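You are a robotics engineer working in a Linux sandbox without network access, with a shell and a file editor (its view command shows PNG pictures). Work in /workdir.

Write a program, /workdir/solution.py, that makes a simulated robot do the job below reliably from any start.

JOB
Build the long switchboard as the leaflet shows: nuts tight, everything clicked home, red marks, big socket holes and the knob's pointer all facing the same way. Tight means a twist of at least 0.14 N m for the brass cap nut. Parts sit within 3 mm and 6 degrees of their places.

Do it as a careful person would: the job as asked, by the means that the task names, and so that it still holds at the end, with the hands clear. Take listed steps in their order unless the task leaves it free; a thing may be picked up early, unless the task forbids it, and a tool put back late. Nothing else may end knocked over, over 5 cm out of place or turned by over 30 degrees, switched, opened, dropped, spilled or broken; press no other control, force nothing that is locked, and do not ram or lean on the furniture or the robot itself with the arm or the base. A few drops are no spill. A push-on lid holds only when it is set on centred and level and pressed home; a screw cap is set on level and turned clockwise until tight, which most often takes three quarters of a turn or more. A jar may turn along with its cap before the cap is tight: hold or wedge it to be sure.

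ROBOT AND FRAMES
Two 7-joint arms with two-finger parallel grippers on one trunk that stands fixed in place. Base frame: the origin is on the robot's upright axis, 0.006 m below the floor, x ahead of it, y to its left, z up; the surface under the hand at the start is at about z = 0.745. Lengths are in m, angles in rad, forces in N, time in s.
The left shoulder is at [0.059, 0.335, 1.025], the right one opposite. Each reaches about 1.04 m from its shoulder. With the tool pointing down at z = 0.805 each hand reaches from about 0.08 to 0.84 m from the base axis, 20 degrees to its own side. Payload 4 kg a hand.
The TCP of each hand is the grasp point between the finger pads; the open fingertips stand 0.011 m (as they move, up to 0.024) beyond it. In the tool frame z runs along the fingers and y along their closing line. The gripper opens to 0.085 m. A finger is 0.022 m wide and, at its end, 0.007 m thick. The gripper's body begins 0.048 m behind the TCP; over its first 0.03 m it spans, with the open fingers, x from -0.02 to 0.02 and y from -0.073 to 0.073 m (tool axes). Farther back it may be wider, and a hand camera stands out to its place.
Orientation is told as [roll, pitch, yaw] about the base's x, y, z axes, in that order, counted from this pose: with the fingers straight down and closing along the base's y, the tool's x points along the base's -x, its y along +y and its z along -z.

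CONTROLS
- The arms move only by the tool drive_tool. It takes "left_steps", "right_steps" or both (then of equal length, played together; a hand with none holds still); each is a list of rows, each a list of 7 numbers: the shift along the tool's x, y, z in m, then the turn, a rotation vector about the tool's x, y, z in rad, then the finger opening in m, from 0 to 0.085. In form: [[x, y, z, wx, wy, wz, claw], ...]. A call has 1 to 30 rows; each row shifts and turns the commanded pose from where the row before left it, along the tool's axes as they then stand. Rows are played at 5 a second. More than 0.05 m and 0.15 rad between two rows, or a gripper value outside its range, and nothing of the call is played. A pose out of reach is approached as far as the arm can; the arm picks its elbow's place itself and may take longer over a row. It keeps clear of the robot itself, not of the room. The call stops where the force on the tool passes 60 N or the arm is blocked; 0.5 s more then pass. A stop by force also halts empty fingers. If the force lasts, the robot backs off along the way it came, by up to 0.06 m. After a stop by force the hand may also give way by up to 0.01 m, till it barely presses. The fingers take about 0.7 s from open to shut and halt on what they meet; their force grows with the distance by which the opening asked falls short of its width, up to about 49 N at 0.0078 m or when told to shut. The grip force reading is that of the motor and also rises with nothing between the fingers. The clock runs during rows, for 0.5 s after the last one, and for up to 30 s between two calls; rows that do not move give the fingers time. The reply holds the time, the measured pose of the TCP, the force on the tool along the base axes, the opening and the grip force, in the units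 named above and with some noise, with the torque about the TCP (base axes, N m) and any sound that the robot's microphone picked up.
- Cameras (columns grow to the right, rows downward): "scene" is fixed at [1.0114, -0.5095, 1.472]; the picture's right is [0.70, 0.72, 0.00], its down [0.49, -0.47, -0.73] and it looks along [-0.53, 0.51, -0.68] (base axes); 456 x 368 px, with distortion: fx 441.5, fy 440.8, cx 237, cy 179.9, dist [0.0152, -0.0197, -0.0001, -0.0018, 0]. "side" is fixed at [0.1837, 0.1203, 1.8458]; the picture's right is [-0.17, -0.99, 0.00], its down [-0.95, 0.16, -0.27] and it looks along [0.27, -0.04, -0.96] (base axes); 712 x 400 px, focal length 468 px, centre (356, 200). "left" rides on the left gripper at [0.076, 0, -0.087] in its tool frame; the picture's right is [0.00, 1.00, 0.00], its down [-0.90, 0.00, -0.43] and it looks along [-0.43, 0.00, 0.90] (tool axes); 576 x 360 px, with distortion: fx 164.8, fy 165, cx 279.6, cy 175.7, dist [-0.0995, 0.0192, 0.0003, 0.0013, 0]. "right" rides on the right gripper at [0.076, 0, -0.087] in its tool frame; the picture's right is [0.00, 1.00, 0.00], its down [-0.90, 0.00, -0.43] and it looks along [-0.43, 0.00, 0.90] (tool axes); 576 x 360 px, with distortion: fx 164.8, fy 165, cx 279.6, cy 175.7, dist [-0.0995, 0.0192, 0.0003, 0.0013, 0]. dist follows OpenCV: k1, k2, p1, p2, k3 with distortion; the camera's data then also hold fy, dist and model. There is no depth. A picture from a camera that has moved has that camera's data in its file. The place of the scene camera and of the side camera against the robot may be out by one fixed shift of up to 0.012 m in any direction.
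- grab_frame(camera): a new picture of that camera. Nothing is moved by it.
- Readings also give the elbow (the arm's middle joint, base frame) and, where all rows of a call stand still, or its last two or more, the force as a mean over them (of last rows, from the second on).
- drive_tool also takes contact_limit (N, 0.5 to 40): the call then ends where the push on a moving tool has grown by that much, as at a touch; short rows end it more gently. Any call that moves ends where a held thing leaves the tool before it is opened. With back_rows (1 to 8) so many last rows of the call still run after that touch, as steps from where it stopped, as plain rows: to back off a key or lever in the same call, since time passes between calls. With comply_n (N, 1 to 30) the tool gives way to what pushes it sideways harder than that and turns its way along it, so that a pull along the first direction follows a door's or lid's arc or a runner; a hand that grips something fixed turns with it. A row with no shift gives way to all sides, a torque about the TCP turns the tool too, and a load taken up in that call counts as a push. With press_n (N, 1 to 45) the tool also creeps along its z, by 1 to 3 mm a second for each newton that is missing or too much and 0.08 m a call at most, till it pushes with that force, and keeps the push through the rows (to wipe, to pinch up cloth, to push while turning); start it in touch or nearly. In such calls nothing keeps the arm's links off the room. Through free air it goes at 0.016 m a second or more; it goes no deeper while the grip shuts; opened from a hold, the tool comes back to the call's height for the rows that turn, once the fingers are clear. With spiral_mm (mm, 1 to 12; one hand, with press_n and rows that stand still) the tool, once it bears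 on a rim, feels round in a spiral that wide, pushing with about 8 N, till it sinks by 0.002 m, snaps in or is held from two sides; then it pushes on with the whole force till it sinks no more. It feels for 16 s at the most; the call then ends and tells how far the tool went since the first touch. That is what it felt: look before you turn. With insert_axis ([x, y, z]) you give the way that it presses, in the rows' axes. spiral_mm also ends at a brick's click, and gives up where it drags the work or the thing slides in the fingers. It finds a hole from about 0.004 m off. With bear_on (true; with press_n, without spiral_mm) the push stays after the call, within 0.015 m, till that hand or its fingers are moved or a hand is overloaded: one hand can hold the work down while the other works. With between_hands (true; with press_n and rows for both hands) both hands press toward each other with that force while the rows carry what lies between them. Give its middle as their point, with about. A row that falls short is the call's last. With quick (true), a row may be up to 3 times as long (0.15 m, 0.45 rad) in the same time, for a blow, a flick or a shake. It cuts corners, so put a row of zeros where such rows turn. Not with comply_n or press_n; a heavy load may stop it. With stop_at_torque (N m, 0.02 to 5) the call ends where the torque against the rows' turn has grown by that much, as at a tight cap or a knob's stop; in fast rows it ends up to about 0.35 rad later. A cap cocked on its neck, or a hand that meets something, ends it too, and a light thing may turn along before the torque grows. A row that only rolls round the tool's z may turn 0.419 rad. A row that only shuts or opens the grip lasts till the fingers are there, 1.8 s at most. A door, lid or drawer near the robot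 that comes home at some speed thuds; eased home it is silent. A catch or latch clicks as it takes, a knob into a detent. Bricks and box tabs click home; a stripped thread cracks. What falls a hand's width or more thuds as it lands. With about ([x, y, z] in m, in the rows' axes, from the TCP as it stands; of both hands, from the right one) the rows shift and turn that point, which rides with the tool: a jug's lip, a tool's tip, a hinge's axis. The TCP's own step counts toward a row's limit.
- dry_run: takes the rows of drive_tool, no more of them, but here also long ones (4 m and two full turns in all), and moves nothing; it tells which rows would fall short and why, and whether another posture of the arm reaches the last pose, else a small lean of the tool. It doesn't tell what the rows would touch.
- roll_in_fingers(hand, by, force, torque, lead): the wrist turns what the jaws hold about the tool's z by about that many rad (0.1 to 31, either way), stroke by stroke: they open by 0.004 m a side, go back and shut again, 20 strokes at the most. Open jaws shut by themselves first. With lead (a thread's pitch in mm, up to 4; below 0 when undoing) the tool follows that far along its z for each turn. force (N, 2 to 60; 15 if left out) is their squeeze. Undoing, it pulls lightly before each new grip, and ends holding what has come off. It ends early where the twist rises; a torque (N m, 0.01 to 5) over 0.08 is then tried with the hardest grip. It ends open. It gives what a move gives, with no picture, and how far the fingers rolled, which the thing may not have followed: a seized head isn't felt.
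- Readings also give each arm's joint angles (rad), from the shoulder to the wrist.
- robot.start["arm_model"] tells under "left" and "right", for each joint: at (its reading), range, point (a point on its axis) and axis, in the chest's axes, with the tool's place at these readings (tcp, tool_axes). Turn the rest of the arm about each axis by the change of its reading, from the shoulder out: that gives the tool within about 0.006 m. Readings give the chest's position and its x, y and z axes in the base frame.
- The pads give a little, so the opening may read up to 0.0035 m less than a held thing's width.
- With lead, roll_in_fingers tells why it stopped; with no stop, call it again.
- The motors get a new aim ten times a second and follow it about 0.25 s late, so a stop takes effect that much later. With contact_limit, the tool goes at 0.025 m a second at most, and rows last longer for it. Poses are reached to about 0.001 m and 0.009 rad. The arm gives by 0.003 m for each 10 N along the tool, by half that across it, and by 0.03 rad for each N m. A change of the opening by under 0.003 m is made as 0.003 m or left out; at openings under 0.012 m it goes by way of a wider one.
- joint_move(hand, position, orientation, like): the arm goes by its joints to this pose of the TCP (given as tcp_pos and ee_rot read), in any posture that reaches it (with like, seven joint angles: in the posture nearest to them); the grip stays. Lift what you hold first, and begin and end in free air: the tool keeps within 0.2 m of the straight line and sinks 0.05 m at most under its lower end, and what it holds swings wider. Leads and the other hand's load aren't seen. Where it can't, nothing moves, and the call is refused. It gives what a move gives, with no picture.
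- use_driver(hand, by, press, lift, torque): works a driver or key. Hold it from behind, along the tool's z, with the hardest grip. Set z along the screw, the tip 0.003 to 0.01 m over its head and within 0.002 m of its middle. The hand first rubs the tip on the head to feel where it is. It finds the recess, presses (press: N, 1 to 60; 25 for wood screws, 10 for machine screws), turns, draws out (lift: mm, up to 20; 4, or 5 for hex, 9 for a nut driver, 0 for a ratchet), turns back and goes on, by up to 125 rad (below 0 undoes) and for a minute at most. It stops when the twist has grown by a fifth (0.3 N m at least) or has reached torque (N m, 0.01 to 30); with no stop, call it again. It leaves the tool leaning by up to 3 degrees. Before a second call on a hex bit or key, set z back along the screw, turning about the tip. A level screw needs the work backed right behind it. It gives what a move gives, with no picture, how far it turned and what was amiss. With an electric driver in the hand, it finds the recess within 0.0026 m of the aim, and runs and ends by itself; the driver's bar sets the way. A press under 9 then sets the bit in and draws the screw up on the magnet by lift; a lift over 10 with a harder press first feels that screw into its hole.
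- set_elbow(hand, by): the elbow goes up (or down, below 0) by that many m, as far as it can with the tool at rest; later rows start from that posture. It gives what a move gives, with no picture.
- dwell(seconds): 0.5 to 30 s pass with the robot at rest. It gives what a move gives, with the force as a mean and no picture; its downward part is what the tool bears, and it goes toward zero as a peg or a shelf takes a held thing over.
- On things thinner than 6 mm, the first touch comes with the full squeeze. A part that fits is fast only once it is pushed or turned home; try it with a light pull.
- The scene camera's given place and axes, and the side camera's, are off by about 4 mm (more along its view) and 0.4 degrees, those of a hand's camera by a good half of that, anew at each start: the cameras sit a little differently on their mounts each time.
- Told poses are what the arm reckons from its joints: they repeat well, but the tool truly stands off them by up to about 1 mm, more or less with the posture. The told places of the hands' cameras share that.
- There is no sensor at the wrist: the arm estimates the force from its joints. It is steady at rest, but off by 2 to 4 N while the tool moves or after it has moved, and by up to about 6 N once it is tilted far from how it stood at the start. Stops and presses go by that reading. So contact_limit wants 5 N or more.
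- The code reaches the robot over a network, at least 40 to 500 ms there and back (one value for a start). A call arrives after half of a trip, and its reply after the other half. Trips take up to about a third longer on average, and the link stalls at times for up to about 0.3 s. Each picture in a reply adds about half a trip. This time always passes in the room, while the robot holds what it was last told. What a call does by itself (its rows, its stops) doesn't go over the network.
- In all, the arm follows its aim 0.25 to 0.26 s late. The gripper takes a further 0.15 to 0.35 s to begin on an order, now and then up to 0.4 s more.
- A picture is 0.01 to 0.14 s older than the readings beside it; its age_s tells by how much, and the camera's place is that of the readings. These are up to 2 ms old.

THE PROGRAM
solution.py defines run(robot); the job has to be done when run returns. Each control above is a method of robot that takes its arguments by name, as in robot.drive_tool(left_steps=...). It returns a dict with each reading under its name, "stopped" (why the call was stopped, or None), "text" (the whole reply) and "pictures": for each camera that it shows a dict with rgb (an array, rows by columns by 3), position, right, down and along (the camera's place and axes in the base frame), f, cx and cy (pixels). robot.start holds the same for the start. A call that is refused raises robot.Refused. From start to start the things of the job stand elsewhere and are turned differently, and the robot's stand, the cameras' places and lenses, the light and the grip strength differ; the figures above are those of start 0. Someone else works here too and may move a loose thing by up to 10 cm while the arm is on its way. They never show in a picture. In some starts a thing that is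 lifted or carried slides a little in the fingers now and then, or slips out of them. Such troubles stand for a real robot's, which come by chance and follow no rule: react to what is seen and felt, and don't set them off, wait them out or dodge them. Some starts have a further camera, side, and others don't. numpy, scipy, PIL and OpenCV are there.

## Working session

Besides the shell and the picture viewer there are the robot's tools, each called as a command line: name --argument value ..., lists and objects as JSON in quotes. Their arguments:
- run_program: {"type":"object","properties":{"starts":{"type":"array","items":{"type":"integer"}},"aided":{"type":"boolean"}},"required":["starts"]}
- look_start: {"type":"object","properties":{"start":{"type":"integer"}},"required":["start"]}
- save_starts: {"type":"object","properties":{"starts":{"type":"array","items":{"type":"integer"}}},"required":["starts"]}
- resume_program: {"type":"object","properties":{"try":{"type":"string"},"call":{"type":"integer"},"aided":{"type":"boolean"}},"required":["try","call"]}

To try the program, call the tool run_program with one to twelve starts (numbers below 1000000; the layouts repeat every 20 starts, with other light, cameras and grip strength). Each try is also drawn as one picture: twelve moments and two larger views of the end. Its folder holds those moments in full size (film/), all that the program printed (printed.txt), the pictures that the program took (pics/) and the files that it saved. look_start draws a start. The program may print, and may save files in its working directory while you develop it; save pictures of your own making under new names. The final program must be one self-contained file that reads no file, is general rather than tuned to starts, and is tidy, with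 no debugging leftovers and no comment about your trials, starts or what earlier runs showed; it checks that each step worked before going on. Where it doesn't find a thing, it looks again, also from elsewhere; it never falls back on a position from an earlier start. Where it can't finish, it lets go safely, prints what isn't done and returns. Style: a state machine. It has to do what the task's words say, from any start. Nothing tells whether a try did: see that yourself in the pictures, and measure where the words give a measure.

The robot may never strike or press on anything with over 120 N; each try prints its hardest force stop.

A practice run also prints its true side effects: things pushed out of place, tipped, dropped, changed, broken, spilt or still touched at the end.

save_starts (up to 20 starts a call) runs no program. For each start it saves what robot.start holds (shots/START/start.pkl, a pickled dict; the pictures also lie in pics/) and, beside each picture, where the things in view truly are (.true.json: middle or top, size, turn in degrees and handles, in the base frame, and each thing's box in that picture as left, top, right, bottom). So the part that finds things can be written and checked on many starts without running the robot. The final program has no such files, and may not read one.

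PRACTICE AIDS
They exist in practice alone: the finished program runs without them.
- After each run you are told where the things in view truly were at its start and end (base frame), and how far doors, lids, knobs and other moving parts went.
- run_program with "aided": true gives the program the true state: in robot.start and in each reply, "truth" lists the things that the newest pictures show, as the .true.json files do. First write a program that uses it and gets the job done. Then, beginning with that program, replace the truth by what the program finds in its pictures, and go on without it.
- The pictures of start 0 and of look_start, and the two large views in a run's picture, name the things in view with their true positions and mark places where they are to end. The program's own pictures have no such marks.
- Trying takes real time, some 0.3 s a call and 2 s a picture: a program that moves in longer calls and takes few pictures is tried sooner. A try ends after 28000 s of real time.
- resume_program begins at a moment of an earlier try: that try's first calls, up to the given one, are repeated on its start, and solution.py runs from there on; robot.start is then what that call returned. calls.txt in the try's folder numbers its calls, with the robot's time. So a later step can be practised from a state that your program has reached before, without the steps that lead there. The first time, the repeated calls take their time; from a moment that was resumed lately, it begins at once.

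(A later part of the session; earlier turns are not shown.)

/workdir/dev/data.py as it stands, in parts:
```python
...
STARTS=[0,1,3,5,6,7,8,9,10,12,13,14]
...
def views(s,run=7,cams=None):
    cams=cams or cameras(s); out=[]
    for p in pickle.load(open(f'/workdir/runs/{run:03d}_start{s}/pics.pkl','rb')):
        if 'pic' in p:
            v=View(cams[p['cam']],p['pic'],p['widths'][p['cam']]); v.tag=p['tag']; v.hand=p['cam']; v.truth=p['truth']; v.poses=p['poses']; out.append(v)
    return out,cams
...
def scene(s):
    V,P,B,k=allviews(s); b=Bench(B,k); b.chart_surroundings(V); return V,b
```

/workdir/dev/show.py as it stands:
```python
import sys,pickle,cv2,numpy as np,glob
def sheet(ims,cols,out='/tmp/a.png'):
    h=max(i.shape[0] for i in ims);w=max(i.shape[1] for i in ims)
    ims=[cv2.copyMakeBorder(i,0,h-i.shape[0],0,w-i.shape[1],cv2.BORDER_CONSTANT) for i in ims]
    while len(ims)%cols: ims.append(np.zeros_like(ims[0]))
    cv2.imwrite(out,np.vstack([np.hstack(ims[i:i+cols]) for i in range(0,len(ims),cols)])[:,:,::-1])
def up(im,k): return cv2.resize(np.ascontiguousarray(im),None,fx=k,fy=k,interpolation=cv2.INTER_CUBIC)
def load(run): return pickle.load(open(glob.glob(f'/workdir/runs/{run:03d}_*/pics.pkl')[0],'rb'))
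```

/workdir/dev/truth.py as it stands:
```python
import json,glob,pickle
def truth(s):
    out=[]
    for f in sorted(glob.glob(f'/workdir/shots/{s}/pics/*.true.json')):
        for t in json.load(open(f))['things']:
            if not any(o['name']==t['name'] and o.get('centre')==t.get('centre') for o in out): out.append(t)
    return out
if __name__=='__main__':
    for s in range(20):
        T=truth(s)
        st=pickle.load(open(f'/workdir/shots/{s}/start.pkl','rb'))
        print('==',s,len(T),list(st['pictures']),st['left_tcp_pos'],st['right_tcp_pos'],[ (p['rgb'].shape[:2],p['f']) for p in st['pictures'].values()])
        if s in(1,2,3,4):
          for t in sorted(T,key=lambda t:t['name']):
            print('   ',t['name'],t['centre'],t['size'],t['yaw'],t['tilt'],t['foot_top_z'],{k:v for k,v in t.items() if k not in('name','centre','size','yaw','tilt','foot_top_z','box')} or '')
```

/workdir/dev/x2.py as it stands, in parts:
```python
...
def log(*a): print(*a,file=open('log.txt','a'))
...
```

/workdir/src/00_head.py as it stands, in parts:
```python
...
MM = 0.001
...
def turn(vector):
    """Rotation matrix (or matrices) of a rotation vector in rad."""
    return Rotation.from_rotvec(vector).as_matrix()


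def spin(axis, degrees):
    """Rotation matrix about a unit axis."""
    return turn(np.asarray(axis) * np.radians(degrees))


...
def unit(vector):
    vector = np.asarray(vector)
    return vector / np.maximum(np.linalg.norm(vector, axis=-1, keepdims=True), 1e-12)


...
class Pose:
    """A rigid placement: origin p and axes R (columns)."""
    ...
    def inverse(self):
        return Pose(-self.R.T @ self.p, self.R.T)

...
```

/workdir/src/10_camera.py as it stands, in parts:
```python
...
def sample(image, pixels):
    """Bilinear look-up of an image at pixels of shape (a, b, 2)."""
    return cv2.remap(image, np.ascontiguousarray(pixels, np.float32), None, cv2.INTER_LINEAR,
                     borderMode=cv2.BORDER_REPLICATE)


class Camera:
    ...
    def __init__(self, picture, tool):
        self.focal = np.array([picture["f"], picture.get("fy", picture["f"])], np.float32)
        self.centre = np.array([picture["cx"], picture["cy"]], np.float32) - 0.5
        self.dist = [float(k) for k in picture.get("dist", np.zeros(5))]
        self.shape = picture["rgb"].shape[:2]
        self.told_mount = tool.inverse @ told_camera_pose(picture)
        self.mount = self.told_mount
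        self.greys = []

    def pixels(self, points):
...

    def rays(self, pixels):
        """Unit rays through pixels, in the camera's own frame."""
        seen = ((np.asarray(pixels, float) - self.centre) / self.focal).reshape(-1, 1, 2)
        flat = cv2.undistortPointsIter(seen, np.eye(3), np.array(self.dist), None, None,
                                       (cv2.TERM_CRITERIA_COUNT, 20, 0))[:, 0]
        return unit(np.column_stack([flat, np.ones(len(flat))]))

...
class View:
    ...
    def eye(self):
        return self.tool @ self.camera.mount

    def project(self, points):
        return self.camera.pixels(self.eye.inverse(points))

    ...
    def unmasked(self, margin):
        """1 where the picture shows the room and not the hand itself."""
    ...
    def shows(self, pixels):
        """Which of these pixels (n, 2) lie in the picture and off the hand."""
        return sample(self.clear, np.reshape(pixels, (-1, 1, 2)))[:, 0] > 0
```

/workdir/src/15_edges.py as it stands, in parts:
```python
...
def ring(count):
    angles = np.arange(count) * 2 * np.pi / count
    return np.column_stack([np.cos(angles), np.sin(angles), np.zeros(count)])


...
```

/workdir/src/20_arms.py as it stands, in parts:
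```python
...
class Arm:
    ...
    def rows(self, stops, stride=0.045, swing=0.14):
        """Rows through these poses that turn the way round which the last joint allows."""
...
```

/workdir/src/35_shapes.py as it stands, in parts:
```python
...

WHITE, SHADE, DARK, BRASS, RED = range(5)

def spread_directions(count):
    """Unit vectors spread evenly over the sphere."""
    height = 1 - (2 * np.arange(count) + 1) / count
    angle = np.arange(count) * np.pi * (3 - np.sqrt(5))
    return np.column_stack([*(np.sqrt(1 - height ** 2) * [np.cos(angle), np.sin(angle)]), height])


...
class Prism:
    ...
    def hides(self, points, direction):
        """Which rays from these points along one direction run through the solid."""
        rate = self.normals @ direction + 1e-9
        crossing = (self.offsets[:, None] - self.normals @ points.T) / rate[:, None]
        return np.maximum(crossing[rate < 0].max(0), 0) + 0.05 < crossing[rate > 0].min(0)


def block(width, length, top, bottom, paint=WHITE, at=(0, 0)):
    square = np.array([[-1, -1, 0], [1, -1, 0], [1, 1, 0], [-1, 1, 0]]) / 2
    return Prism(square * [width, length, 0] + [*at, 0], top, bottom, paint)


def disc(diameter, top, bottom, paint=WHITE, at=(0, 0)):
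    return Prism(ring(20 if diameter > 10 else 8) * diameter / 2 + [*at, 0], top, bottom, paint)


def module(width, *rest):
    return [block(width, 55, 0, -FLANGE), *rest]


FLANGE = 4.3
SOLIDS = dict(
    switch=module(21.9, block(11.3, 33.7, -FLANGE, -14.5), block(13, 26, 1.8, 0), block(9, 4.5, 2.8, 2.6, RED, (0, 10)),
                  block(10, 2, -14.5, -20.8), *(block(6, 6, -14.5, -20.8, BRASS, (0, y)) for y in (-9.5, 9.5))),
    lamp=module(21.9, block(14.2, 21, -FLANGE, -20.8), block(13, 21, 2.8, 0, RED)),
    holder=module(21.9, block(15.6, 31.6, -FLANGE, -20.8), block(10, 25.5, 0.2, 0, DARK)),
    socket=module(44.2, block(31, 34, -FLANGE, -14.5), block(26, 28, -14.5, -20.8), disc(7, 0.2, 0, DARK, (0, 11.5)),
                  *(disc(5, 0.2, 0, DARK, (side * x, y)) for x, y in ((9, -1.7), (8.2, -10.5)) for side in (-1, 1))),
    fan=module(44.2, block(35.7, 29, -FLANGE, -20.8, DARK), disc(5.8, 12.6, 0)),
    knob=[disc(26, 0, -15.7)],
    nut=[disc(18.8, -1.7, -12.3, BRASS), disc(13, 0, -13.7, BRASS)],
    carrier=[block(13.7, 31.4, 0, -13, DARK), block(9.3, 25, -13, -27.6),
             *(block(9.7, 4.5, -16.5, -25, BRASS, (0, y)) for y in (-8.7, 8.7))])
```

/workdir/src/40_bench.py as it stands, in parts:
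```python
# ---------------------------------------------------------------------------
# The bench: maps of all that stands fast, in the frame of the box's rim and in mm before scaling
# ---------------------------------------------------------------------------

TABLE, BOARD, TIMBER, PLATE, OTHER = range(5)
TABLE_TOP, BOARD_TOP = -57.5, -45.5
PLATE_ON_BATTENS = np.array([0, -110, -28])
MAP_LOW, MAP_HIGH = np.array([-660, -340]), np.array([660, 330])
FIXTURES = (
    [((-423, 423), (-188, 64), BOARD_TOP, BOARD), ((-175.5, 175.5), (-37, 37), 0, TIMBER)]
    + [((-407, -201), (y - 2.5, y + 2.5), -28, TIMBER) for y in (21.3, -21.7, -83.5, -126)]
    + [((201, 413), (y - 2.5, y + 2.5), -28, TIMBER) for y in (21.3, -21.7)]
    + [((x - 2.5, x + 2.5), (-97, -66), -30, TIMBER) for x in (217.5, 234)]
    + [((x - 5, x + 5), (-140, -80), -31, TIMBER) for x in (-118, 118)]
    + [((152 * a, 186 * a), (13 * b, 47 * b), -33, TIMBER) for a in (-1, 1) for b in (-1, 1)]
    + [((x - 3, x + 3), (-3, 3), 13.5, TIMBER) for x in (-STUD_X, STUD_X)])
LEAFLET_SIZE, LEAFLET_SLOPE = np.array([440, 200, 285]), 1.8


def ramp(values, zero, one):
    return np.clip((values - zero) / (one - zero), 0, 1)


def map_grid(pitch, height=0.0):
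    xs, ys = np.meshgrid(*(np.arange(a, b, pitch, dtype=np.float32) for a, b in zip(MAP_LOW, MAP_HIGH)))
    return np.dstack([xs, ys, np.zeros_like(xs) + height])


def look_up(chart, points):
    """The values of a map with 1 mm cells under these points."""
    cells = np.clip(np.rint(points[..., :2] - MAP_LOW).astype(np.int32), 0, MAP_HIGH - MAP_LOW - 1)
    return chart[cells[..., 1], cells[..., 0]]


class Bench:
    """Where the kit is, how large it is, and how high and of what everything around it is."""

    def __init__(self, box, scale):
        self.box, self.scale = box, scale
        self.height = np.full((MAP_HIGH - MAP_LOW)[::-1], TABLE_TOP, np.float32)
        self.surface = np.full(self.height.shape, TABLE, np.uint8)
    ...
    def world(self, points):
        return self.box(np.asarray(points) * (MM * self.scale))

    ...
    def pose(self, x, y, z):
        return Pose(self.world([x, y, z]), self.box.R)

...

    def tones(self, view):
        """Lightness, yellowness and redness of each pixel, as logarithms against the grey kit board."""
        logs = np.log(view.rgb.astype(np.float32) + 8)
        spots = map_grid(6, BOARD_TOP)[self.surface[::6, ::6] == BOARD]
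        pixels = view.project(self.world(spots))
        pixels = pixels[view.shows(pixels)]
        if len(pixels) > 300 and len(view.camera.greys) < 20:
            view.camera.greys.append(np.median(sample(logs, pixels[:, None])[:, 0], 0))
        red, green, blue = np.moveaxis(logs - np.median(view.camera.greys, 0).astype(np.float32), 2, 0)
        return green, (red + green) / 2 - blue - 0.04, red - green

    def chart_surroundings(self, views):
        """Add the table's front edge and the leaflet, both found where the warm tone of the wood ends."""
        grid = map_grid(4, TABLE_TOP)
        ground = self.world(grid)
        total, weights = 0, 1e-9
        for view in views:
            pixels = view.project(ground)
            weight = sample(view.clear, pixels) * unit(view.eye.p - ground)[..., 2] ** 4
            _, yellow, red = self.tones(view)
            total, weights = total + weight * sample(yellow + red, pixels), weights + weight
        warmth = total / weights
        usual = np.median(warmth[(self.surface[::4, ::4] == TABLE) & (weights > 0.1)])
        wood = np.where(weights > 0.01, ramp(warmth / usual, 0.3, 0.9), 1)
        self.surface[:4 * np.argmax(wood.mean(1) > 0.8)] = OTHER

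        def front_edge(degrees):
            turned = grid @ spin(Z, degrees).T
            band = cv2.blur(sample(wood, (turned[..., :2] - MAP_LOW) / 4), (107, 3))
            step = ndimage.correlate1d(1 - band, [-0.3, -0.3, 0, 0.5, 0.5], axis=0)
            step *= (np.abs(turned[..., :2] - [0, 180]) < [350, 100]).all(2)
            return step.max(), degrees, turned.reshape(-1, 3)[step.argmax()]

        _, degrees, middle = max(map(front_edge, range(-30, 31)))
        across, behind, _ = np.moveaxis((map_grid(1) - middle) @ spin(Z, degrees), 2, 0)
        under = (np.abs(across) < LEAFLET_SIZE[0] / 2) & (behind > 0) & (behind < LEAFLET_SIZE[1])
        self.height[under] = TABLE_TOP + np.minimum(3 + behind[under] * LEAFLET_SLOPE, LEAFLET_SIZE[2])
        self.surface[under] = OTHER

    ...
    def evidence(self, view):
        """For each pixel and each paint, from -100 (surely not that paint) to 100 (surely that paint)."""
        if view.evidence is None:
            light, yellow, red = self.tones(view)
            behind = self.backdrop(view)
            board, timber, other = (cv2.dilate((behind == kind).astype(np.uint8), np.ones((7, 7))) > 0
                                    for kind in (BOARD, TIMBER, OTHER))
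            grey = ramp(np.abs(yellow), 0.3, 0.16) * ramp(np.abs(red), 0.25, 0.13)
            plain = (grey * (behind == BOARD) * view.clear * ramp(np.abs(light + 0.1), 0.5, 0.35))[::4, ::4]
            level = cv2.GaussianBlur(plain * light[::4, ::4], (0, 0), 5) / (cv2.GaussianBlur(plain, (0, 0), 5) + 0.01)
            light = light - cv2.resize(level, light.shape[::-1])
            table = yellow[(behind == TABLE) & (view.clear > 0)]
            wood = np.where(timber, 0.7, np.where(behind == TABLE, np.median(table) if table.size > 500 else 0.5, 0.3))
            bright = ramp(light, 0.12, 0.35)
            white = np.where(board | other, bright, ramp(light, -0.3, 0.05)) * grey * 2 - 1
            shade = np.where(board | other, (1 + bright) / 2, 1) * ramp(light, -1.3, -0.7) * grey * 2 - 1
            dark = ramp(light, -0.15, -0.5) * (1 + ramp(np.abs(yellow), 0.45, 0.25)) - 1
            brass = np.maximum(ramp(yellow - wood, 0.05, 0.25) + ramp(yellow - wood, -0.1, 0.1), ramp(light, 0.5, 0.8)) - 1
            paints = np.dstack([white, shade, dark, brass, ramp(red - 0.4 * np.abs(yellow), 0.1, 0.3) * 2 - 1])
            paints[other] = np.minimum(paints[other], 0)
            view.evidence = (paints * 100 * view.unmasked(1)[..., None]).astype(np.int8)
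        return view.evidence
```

View /tmp/a.png

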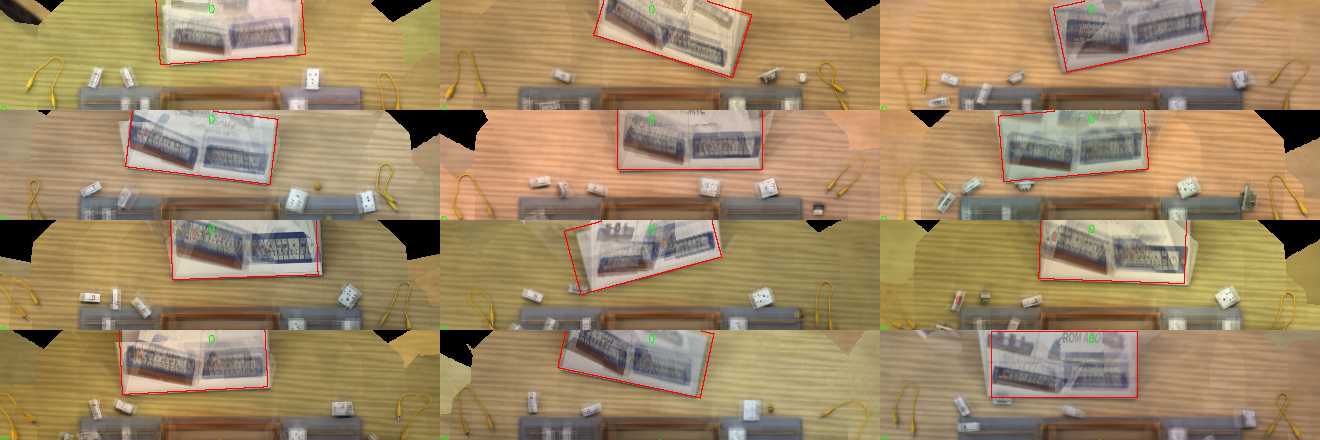

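```bash
cd /workdir; python - <<'E'
p='src/40_bench.py'; s=open(p).read()
a=s.index('    def tones'); b=s.index('    def chart_surroundings')
s=s[:a]+'''    def balance(self, views):
        """Let each camera know how the grey kit board looks to it."""
        spots = self.world(map_grid(6, BOARD_TOP)[self.surface[::6, ::6] == BOARD])
        for camera in {view.camera for view in views}:
            seen = [sample(view.rgb, pixels[view.shows(pixels)][:, None])[:, 0] for view in views
                    if view.camera is camera for pixels in [view.project(spots)] if view.shows(pixels).any()]
            camera.grey = np.median(np.vstack(seen), 0).astype(np.float32)

'''+s[b:]
s=s.replace("self.tones(view)","view.camera.tones(view.rgb)")
s=s.replace('''from -100 (surely not that paint) to 100 (surely that paint)''','''from 0 (surely not that paint) over 100 (no telling) to 200''')
s=s.replace('''"""For each pixel and each paint,''','''"""For each paint and each pixel,''')
s=s.replace('''            paints = np.dstack([white,''','''            paints = np.stack([white,''')
s=s.replace('''            paints[other] = np.minimum(paints[other], 0)
            view.evidence = (paints * 100 * view.unmasked(1)[..., None]).astype(np.int8)''','''            paints[:, other] = np.minimum(paints[:, other], 0)
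            view.evidence = (100.5 + 100 * paints * view.unmasked(1)).astype(np.uint8)''')
open(p,'w').write(s)
p='src/10_camera.py'; s=open(p).read()
s=s.replace("        self.greys = []\n","        self.grey = np.full(3, 100, np.float32)\n")
s=s.replace('''    def rays(self, pixels):''','''    def tones(self, rgb):
        """Lightness, yellowness and redness of each pixel, as logarithms against the grey kit board."""
        red, green, blue = np.moveaxis(np.log((rgb + np.float32(8)) / (self.grey + 8)), -1, 0)
        return green, (red + green) / 2 - blue - 0.04, red - green

    def rays(self, pixels):''')
open(p,'w').write(s)
p='src/35_shapes.py'; s=open(p).read()
s=s.replace("WHITE, SHADE, DARK, BRASS, RED = range(5)","WHITE, SHADE, DARK, BRASS, RED, SPOT, TINT = range(7)")
a=s.index('FLANGE = 4.3')
s=s[:a]+'''FLANGE = 4.3
SOLIDS = dict(
    switch=module(21.9, block(11.3, 33.7, -FLANGE, -14.5), block(13, 26, 1.8, 0), block(10, 2, -14.5, -20.8),
                  *(block(6, 6, -14.5, -20.8, BRASS, (0, y)) for y in (-9.5, 9.5))),
    lamp=module(21.9, block(14.2, 21, -FLANGE, -20.8), block(13, 21, 2.8, 0, RED)),
    holder=module(21.9, block(15.6, 31.6, -FLANGE, -20.8), block(10, 25.5, 0.2, 0, DARK)),
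    socket=module(44.2, block(31, 34, -FLANGE, -14.5), block(26, 28, -14.5, -20.8)),
    fan=module(44.2, block(35.7, 29, -FLANGE, -20.8, DARK), disc(5.8, 12.6, 0)),
    knob=[disc(26, 0, -15.7)],
    nut=[disc(18.8, -1.7, -12.3, BRASS), disc(13, 0, -13.7, BRASS)],
    carrier=[block(13.7, 31.4, 0, -13, DARK), block(9.3, 25, -13, -27.6),
             *(block(9.7, 4.5, -16.5, -25, BRASS, (0, y)) for y in (-8.7, 8.7))])

# Small dark spots and red tints that tell the sides apart: (paint, x, y, z, facing up or down, weight)
MARKS = dict(
    switch=[(TINT, x, 10, 2.8, 1, 40) for x in (-3, 0, 3)],
    socket=[(SPOT, x, y, 0, 1, 60) for x, y in ((0, 11.5), (-9, -1.7), (9, -1.7), (-8.2, -10.5), (8.2, -10.5))],
    fan=[(SPOT, x, y, 0, 1, 30) for x, y in ((0, 17), (15, 8), (15, -8.5), (0, -16), (-15, -8.5),
                                             (-5, -22), (0, -22), (5, -22))],
    knob=[(TINT, 0, y, 0, 1, 40) for y in (4, 7, 10)] + [(SPOT, 0, 0, -15.7, -1, 100)],
    nut=[(SPOT, 0, 0, -13.7, -1, 60)])

SIGHT_LINES = spread_directions(500).astype(np.float32)


class Samples:
    """Points on a shape's faces and edges, with the weight that each has along each line of sight."""

    def __init__(self, solids, marks, pitch, centre, size):
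        def exposed(rows):
            return np.array([~np.any([solid.hides(rows[:, :3], line) for solid in solids], 0) for line in SIGHT_LINES])

        skin = np.vstack([solid.skin(pitch) for solid in solids])
        skin[(skin[:, 6] == WHITE) & ((skin[:, 5] < 0.5) | (skin[:, 2] < 0)), 6] = SHADE
        skin = np.vstack([skin] + [[x, y, z, 0, 0, up, paint, weight] for paint, x, y, z, up, weight in marks])
        weights = exposed(skin) * (SIGHT_LINES @ skin[:, 3:6].T > 0) * skin[:, 7]
        skin, self.areas = skin[weights.any(0)], np.float32(weights[:, weights.any(0)])
        self.points, self.normals = np.float32((skin[:, :3] - centre) * size).T, np.float32(skin[:, 3:6]).T
        self.paints = np.float32(skin[:, 6])

        edges = np.vstack([solid.edges(1.3 * pitch) for solid in solids])
        first, second = edges[:, 3:6], edges[:, 6:9]
        faces_in_view = (SIGHT_LINES @ first.T > 0).astype(int) + (SIGHT_LINES @ second.T > 0)
        sharp = np.sum(first * second, 1) < 0.5
        weights = exposed(edges) * ((faces_in_view == 1) + 0.5 * (faces_in_view == 2) * sharp) * edges[:, 9]
        edges, self.lengths = edges[weights.any(0)], np.float32(weights[:, weights.any(0)])
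        self.edge_points = np.float32((edges[:, :3] - centre) * size).T
        self.tangents = np.float32(unit(np.cross(edges[:, 3:6], edges[:, 6:9]))).T


class Shape:
    """A kind of part at the kit's scale."""

    def __init__(self, kind, scale):
        self.kind, self.solids, self.size = kind, SOLIDS[kind], scale * MM
        skin = np.vstack([solid.skin(3) for solid in self.solids])
        centre = np.average(skin[:, :3], 0, skin[:, 7])
        self.centre = centre * self.size
        self.coarse = Samples(self.solids, [], 7, centre, self.size)
        self.fine = Samples(self.solids, MARKS.get(kind, []), 3, centre, self.size)
        self.corners = np.vstack([solid.corners for solid in self.solids]) * self.size


'''
open(p,'w').write(s)
open('src/45_recognise.py','w').write('''# ---------------------------------------------------------------------------
# Recognising the loose parts
# ---------------------------------------------------------------------------

CROP_SIZE, CROP_PITCH = 144, 0.7 * MM
EDGE_WORTH = 2.0


def axes_along(z, hint):
    x = unit(np.cross(hint, z))
    return np.column_stack([x, np.cross(z, x), z])


def all_attitudes():
    """Rotations that turn each of many directions of a part upward, each with many turns about the upright."""
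    cube = np.mgrid[-2:3, -2:3, -2:3].reshape(3, -1).T
    ups = unit(cube[np.abs(cube).max(1) == 2])
    return np.array([[spin(Z, degrees) @ axes_along(up, [0.1, 1, 0.01]).T for degrees in range(0, 360, 20)] for up in ups])


ATTITUDES = all_attitudes()


class Crop:
    """The surroundings of a point, as one view would show them if it looked straight at that point."""

    def __init__(self, bench, view, point):
        self.eye = Pose(view.eye.p, axes_along(unit(point - view.eye.p), view.eye.R[:, 1]))
        self.focal = np.float32(np.linalg.norm(point - view.eye.p) / CROP_PITCH)
        across, down = np.meshgrid(*[np.arange(CROP_SIZE) - CROP_SIZE / 2] * 2)
        pixels = view.project(self.eye(np.dstack([across, down, 0 * down + self.focal]) * CROP_PITCH))
        self.rgb = sample(view.rgb, pixels)
        valid = sample(view.clear, pixels)
        light, yellow, red = view.camera.tones(self.rgb)
        window = cv2.getStructuringElement(cv2.MORPH_ELLIPSE, (15, 15))
        spot = ramp(cv2.morphologyEx(light, cv2.MORPH_BLACKHAT, window), 0.03, 0.3)
        tint = ramp(cv2.morphologyEx(red, cv2.MORPH_TOPHAT, window), 0.04, 0.2)
        paints = [sample(layer, pixels) / 100 - 1 for layer in bench.evidence(view)]
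        self.paints = np.vstack(paints + [(spot - 0.3) * valid, (tint - 0.3) * valid]).astype(np.float32)
        self.blurred = cv2.GaussianBlur(self.paints, (0, 0), 3)
        slopes = [cv2.Scharr(tone, -1, 1, 0) + 1j * cv2.Scharr(tone, -1, 0, 1) for tone in (np.exp(light / 2) * 2, yellow)]
        energy = cv2.GaussianBlur(sum(np.abs(slope) ** 2 for slope in slopes), (0, 0), 2.5)
        grain = sum(slope ** 2 for slope in slopes) / (energy + 1.0) / 2 * valid
        self.grain = np.dstack([grain.real, grain.imag]).astype(np.float32)

    def pixels(self, p, R, points):
        placed = (R.reshape(-1, 3) @ points).reshape(len(R), 3, -1) + p[..., None]
        zoom = self.focal / placed[:, 2]
        return [np.clip(placed[:, i] * zoom + CROP_SIZE / 2, 0, CROP_SIZE - 1) for i in (0, 1)]

    def score(self, samples, p, R, sharp):
        """How many square mm speak for each pose; p and R hold groups of poses that lie close together."""
        groups = p.shape[:2]
        p, R = np.float32(self.eye.inverse(p)).reshape(-1, 3), np.float32(self.eye.R.T @ R).reshape(-1, 3, 3)
        toward = -np.einsum("hij,hi->hj", R, unit(p))
        line = np.argmax(toward[::groups[1]] @ SIGHT_LINES.T, 1)
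        across, down = self.pixels(p, R, samples.points)
        found = cv2.remap(self.paints if sharp else self.blurred, across, down + samples.paints * CROP_SIZE, cv2.INTER_LINEAR)
        total = (found * (toward @ samples.normals)).reshape(*groups, -1) @ samples.areas[line, :, None]
        if sharp:
            grain = cv2.remap(self.grain, *self.pixels(p, R, samples.edge_points), cv2.INTER_LINEAR)
            a, b = R[:, 0] @ samples.tangents, R[:, 1] @ samples.tangents
            along = ((b * b - a * a) * grain[..., 0] - 2 * a * b * grain[..., 1]) / np.sqrt(a * a + b * b + 1e-3)
            total += EDGE_WORTH * along.reshape(*groups, -1) @ samples.lengths[line, :, None]
        return total[..., 0]


@dataclass
class Part:
    """A loose part as it was last seen."""
    shape: Shape
    pose: Pose
    score: float

    @property
    def kind(self):
        return self.shape.kind

    @property
    def centre(self):
        return self.pose(self.shape.centre)


def rate(crops, shape, p, R, sharp):
    return np.mean([crop.score(shape.fine if sharp else shape.coarse, p, R, sharp) for crop in crops], 0)


def climb(crops, shape, p, R, strides, sharp):
    """Improve many poses of a shape's centre at once, in strides of so many mm; the best comes first."""
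    probes = np.vstack([np.zeros(6), np.eye(6), -np.eye(6)])
    each = np.arange(len(p))
    for stride in strides:
        def trial(steps):
            steps = steps * stride * np.repeat([MM, 0.06], 3)
            moved = p[:, None] + steps[..., :3], R[:, None] @ turn(steps[..., 3:].reshape(-1, 3)).reshape(len(steps), -1, 3, 3)
            return *moved, rate(crops, shape, *moved, sharp)

        scores = trial(probes[None])[2]
        here, ahead, behind = np.split(scores, [1, 7], 1)
        leap = (ahead - behind) / np.maximum(2 * (2 * here - ahead - behind), np.abs(ahead - behind) / 1.5 + 1e-6)
        moved_p, moved_R, scores = trial(np.stack([0 * leap, leap, leap / 2, probes[scores.argmax(1)]], 1))
        best = scores.argmax(1)
        p, R, scores = moved_p[each, best], moved_R[each, best], scores[each, best]
    order = np.argsort(-scores)
    return p[order], R[order], scores[order]


def rough_poses(crops, shape, point):
    """The likeliest poses of a shape near a point, whichever way it lies."""
    for _ in range(2):
        scores = rate(crops, shape, np.broadcast_to(point, (ATTITUDES.size // 9, 1, 3)), ATTITUDES.reshape(-1, 1, 3, 3), False)
        scores = scores.reshape(ATTITUDES.shape[:2])
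        ups = np.argsort(-scores.max(1))[:24]
        R = ATTITUDES[ups, scores[ups].argmax(1)]
        p, R, scores = climb(crops, shape, np.tile(point, (len(R), 1)), R, (3, 3, 2), False)
        point = p[0]
    return p, R, scores


def exact_part(crops, shape, p, R):
    """The part that fits best, starting from rough poses and trying its look-alike sides too."""
    p, R, _ = climb(crops, shape, p[:12], R[:12], (1.5, 1), True)
    spins = range(0, 360, 30 if shape.kind == "knob" else 180)
    R = np.array([own @ spin(Y, over) @ spin(Z, degrees) for own in R[:1 if shape.kind == "knob" else 2] for over in (0, 180) for degrees in spins])
    p, R, _ = climb(crops, shape, np.tile(p[0], (len(R), 1)), R, (1.5, 1), True)
    p, R, scores = climb(crops, shape, p[:3], R[:3], (1, 0.7, 0.5, 0.5, 0.3), True)
    return Part(shape, Pose(p[0] - R[0] @ shape.centre, R[0]), float(scores[0]))


def best_views(views, point, count):
    """Near views that show a point with room around it, from directions as different as may be."""
    around = point + np.vstack([ring(8) * 0.03, np.zeros(3)])
    worth = np.array([view.shows(view.project(around)).mean() ** 3 * unit(view.eye.inverse(point))[2]
                      / np.linalg.norm(view.eye.p - point) for view in views])
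    lines = unit([view.eye.p - point for view in views])
    chosen = []
    while len(chosen) < count and worth.max() > 1:
        chosen.append(views[worth.argmax()])
        worth *= ramp(np.linalg.norm(lines - lines[worth.argmax()], axis=1), 0, 0.6)
    return chosen


''')
p='dev/data.py'; s=open(p).read()
s=s.replace("b.chart_surroundings(V)","b.balance(V); b.chart_surroundings(V)")
s+='''
NAMES={'clip-in socket':'socket','clip-in switch':'switch','brass cap nut':'nut','fan speed module':'fan','fuse carrier':'carrier','fuse holder':'holder','pilot lamp module':'lamp','fan speed knob':'knob'}
def true_parts(s,V=None):
    T=[t for t in truth(s) if t['name'] in NAMES]
    for t in T: t['kind']=NAMES[t['name']]; t['c']=np.array(t['centre'])
    return T
def bbox_centre(part): c=part.shape.corners; return part.pose((c.min(0)+c.max(0))/2)
def draw(crop,part,z=2,cut=24,text=''):
    im=up(np.clip(crop.rgb*1.25,0,255).astype(np.uint8),z).copy()
    if part is not None:
        sm=part.shape.fine; p=np.float32(crop.eye.inverse(part.centre))[None]; R=np.float32(crop.eye.R.T@part.pose.R)[None]
        line=np.argmax(SIGHT_LINES@(-R[0].T@unit(p[0])))
        u,v=crop.pixels(p,R,sm.edge_points)
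        for a,b,w in zip(u[0],v[0],sm.lengths[line]):
            if w>0: im[min(int((b+.5)*z),len(im)-1),min(int((a+.5)*z),len(im)-1)]=(0,255,0)
        u,v=crop.pixels(p,R,np.float32(np.array([[0,0,0],[0,.012,0]])-part.shape.centre).T)
        cv2.circle(im,(int((u[0,1]+.5)*z),int((v[0,1]+.5)*z)),1,(0,120,255),-1)
    im=im[cut*z:-cut*z,cut*z:-cut*z].copy()
    for i,t in enumerate(text.split('|')): cv2.putText(im,t,(2,11+12*i),0,0.38,(255,255,0),1)
    return im
'''
open(p,'w').write(s)
E
cat > dev/r1.py <<'E'
from data import *
s=int(sys.argv[1]); V,b=scene(s)
t0=time.time(); shapes={k:Shape(k,b.scale) for k in SOLIDS}; print(time.time()-t0,{k:(v.coarse.paints.size,v.fine.paints.size,v.fine.tangents.shape[1]) for k,v in shapes.items()})
ims=[]
for t in true_parts(s):
    t0=time.time()
    pt=t['c']+[.003,-.002,.003]
    crops=[Crop(b,v,pt) for v in best_views(V,pt,4)]
    res=[]
    for sh in shapes.values():
        p,R,sc=rough_poses(crops,sh,pt); part=exact_part(crops,sh,p,R); res.append((part,sc[0]))
    res.sort(key=lambda r:-r[0].score); part=res[0][0]
    print(t['kind'],t['tilt'],t['yaw'],'->',part.kind,'%.0f'%part.pose.tilt,'%.0f'%np.degrees(np.arctan2(part.pose.R[1,0],part.pose.R[0,0])),(bbox_centre(part)-t['c'])*1e3,[(r.kind,int(c),int(r.score)) for r,c in res[:3]],'%.1f'%(time.time()-t0))
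    ims+=[draw(c,part,text=part.kind) for c in crops[:2]]
sheet(ims,8)
E
cd dev; python r1.py 5
```

```text
1.008260726928711 {'switch': (142, 700, 272), 'lamp': (146, 604, 196), 'holder': (155, 642, 184), 'socket': (200, 1020, 264), 'fan': (235, 1024, 256), 'knob': (84, 366, 180), 'nut': (56, 195, 160), 'carrier': (90, 421, 164)}
nut 0 -59.0 -> nut 121 65 [0.24 1.45 0.52] [('nut', 277, 400), ('holder', 98, 160), ('lamp', 81, 158)] 0.6
nut 0 4.0 -> nut 37 108 [0.84 0.18 2.09] [('nut', 172, 341), ('carrier', -15, 62), ('holder', -55, 60)] 0.5
socket 3 -105.0 -> socket 4 -104 [-0.42  0.85  0.43] [('socket', 1523, 2103), ('fan', 1584, 1955), ('switch', 980, 1133)] 0.5
socket 0 102.0 -> socket 2 102 [ 0.19  0.58 -0.48] [('socket', 1565, 2153), ('fan', 1422, 1871), ('holder', 1063, 1045)] 0.5
switch 0 -89.0 -> switch 1 -89 [-0.54  0.17 -0.36] [('switch', 921, 1529), ('lamp', 958, 1384), ('holder', 1033, 1292)] 0.6
switch 0 91.0 -> switch 2 91 [-0.52 -0.64 -0.19] [('switch', 772, 1376), ('lamp', 821, 1227), ('holder', 875, 1153)] 0.5
switch 0 -151.0 -> switch 3 -151 [-0.55  0.37 -0.75] [('switch', 769, 1185), ('holder', 856, 978), ('lamp', 775, 960)] 0.5
switch 0 -119.0 -> switch 6 -119 [-1.21 -0.82  1.05] [('switch', 783, 1237), ('lamp', 774, 1020), ('holder', 829, 977)] 0.5
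switch 0 -3.0 -> switch 3 -2 [-0.39 -0.8   0.88] [('switch', 706, 1289), ('lamp', 782, 1094), ('holder', 864, 1011)] 0.5
holder 180 2.0 -> holder 176 1 [0.37 0.07 2.36] [('holder', 1097, 1413), ('lamp', 991, 1265), ('switch', 951, 1133)] 0.6
lamp 0 11.0 -> lamp 3 11 [-0.82 -0.31  0.51] [('lamp', 757, 1320), ('holder', 464, 926), ('switch', 472, 845)] 0.5
fan 0 -27.0 -> fan 1 -27 [0.67 0.56 0.67] [('fan', 1986, 2627), ('socket', 1885, 2418), ('holder', 1294, 1238)] 0.5
carrier 90 -131.0 -> carrier 94 -88 [-0.09 -0.29  0.53] [('carrier', 413, 747), ('knob', 218, 274), ('lamp', 231, 252)] 0.5
knob 86 83.0 -> knob 125 -76 [-0.06  0.35  1.59] [('knob', 419, 506), ('holder', 405, 405), ('lamp', 377, 396)] 0.5
```

View /tmp/a.png

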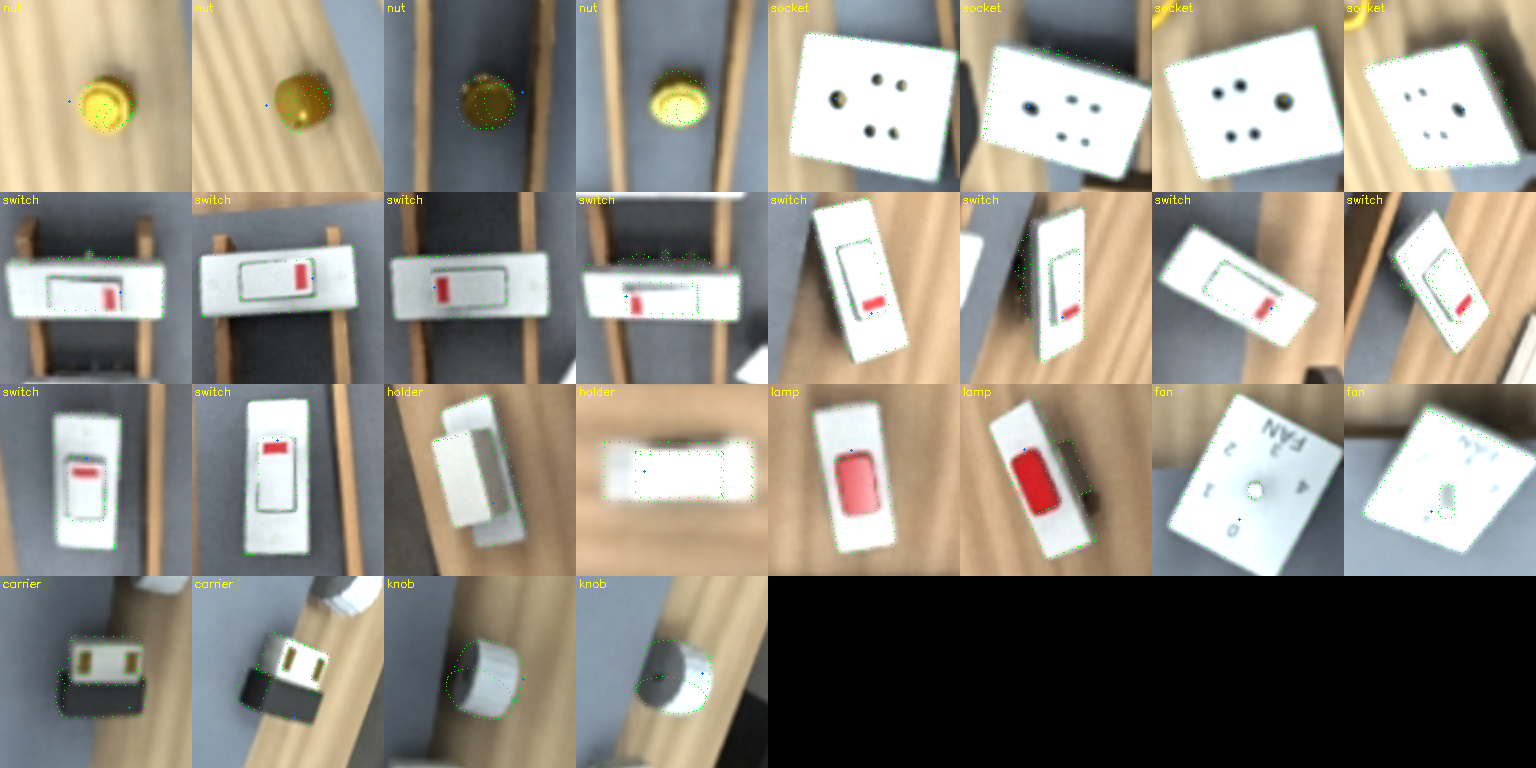

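```bash
cd /workdir/dev; cat > r2.py <<'E'
from data import *
kinds=sys.argv[1].split(',') if len(sys.argv)>1 and sys.argv[1]!='all' else list(SOLIDS)
showall=len(sys.argv)>2
ims=[];E=[]
for s in STARTS:
    V,b=scene(s); shapes={k:Shape(k,b.scale) for k in kinds}
    for t in true_parts(s):
        if t['kind'] not in kinds: continue
        pt=t['c']+[.003,-.002,.003]
        crops=[Crop(b,v,pt) for v in best_views(V,pt,4)]
        res=[]
        for sh in shapes.values():
            p,R,sc=rough_poses(crops,sh,pt); part=exact_part(crops,sh,p,R); res.append((part,sc[0]))
        res.sort(key=lambda r:-r[0].score); part=res[0][0]
        yaw=np.degrees(np.arctan2(part.pose.R[1,0],part.pose.R[0,0])); m=180 if t['kind'] in('lamp','holder') else 360
        dy=(yaw-t['yaw']+m/2)%m-m/2 if t['tilt']<45 and t['kind']!='nut' else 0
        d=(bbox_centre(part)-t['c'])*1e3; dt=part.pose.tilt-t['tilt']
        bad=part.kind!=t['kind'] or abs(dy)>(12 if t['tilt'] else 4) or abs(dt)>8 or np.abs(d).max()>3
        if not bad: E.append([*d,dt,dy if t['tilt']==0 else 0])
        if bad or showall:
            if bad: print(s,t['kind'],t['tilt'],'->',part.kind,'%.0f dyaw %.0f'%(part.pose.tilt,dy),d.round(1),[(r.kind,int(c),int(r.score)) for r,c in res[:2]])
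            ims+=[draw(c,part,cut=44 if set(kinds)<={'nut','knob'} else 28,text='%d %s %d|%s %d'%(s,t['kind'],t['tilt'],part.kind,part.pose.tilt)*(c is crops[0])) for c in crops]
print(len(E),np.mean(E,0),np.std(E,0))
if ims: sheet(ims[:96],12 if set(kinds)<={'nut','knob'} else 8)
E
time python r2.py switch,lamp,holder,socket,fan,carrier
```

```text
0 socket 0 -> socket 172 dyaw -0 [ 0.2 -1.9 17.1] [('socket', 1554, 1934), ('fan', 1562, 1915)]
1 holder 0 -> switch 179 dyaw -0 [ 0.5  0.5 14.5] [('switch', 758, 1154), ('socket', 905, 1142)]
7 socket 0 -> socket 176 dyaw -179 [ 0.3 -0.4 16.3] [('socket', 1513, 2000), ('fan', 1515, 1958)]
7 switch 70 -> socket 65 dyaw 0 [3.3 1.9 5. ] [('socket', 251, 362), ('holder', 253, 345)]
7 holder 0 -> switch 3 dyaw 0 [ 0.3 -0.2  0.7] [('switch', 798, 1096), ('holder', 898, 1048)]
8 socket 0 -> socket 177 dyaw 180 [-0.6 -0.3 14.6] [('socket', 1478, 2011), ('fan', 1444, 1988)]
8 holder 0 -> switch 179 dyaw -0 [-0.7 -0.4 13.9] [('switch', 677, 1086), ('lamp', 791, 1064)]
8 lamp 5 -> socket 131 dyaw -23 [ 14.9 -20.5  -3.5] [('socket', 358, 418), ('holder', 370, 377)]
9 socket 0 -> fan 1 dyaw -180 [ 0.6 -0.3  6.4] [('fan', 1445, 1946), ('socket', 1431, 1881)]
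9 holder 0 -> switch 173 dyaw -1 [ 0.8 -1.5 15.4] [('switch', 547, 883), ('lamp', 614, 880)]
10 socket 0 -> socket 176 dyaw -1 [-0.7 -1.  15.5] [('socket', 1552, 2006), ('fan', 1528, 1956)]
12 socket 0 -> socket 175 dyaw -0 [-1.  -1.4 16.5] [('socket', 1477, 1986), ('fan', 1458, 1981)]
13 socket 0 -> socket 175 dyaw -0 [-1.2 -1.7 15.8] [('socket', 1576, 2022), ('fan', 1565, 1978)]
14 switch 0 -> switch 37 dyaw 159 [-3.   2.9  8.2] [('switch', 322, 478), ('lamp', 282, 452)]
14 switch 70 -> switch 43 dyaw 0 [ 0.7 -0.7  0.3] [('switch', 487, 675), ('holder', 539, 641)]
14 holder 0 -> lamp 172 dyaw -0 [ 0.9  0.6 13.1] [('lamp', 1074, 1336), ('holder', 1128, 1312)]
116 [ 0.2  -0.16 -0.53  1.36  0.01] [0.66 0.61 0.91 2.16 0.32]
real	1m20.039s
user	1m19.223s
sys	0m0.347s
```

View /tmp/a.png

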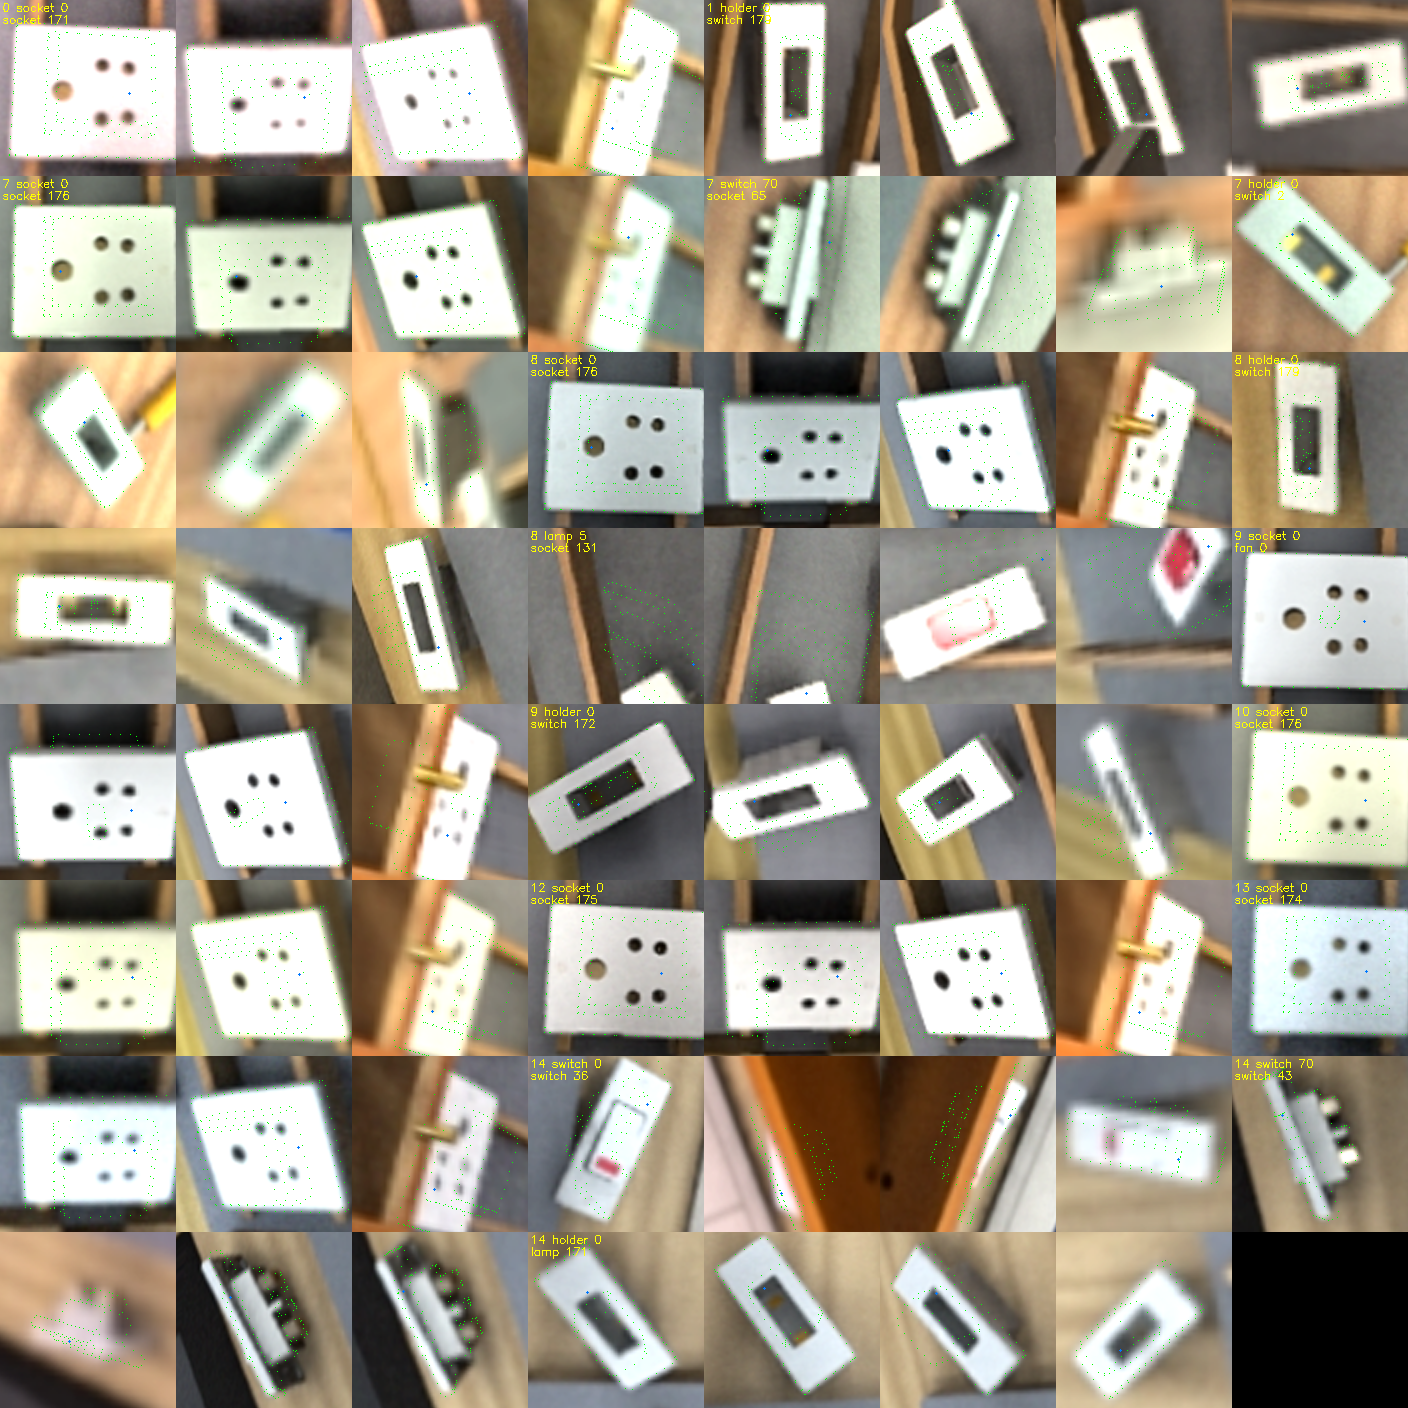

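```bash
cd /workdir/dev; sed -i 's/draw(c,part,cut=44/draw(c,None if showall and sys.argv[2]=="raw" else part,cut=44/' r2.py; time python r2.py nut raw | tail -30
```

```text
0 nut 0 -> nut 50 dyaw 0 [-1.2 -0.3 -0.3] [('nut', 241, 378)]
0 nut 0 -> nut 93 dyaw 0 [ 0.5 -0.4  0. ] [('nut', 96, 203)]
1 nut 0 -> nut 124 dyaw 0 [-0.1  0.   1. ] [('nut', 139, 297)]
3 nut 0 -> nut 23 dyaw 0 [-0.1 -0.5  1. ] [('nut', 151, 326)]
5 nut 0 -> nut 121 dyaw 0 [0.2 1.5 0.5] [('nut', 277, 400)]
5 nut 0 -> nut 37 dyaw 0 [0.8 0.2 2.1] [('nut', 172, 341)]
6 nut 0 -> nut 159 dyaw 0 [0.1 1.  0.6] [('nut', 146, 317)]
6 nut 0 -> nut 47 dyaw 0 [ 0.4 -0.3  1.9] [('nut', 115, 259)]
8 nut 0 -> nut 10 dyaw 0 [ 0.3 -0.4  0.5] [('nut', 144, 349)]
8 nut 0 -> nut 14 dyaw 0 [ 0.4 -0.5 -0.1] [('nut', 163, 333)]
9 nut 0 -> nut 10 dyaw 0 [0.5 0.8 0.7] [('nut', 163, 350)]
9 nut 0 -> nut 12 dyaw 0 [ 0.4 -0.2  0.7] [('nut', 277, 401)]
10 nut 0 -> nut 130 dyaw 0 [-0.3  0.6 -0.4] [('nut', 171, 328)]
12 nut 90 -> nut 47 dyaw 0 [-0.2 -0.7  1.2] [('nut', 208, 308)]
12 nut 0 -> nut 109 dyaw 0 [0.1 0.3 0.7] [('nut', 270, 404)]
13 nut 90 -> nut 140 dyaw 0 [-1.4 -1.3  2.4] [('nut', 112, 198)]
13 nut 0 -> nut 51 dyaw 0 [ 0.2 -1.2  0.7] [('nut', 171, 334)]
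14 nut 0 -> nut 40 dyaw 0 [-0.5 -0.3  0.3] [('nut', 221, 328)]
14 nut 0 -> nut 13 dyaw 0 [ 0.6 -0.4  1.4] [('nut', 213, 386)]
5 [-0.34 -0.02 -0.16  1.78  0.  ] [0.55 0.26 0.44 3.93 0.  ]
real	0m10.059s
user	0m9.670s
sys	0m0.292s
```

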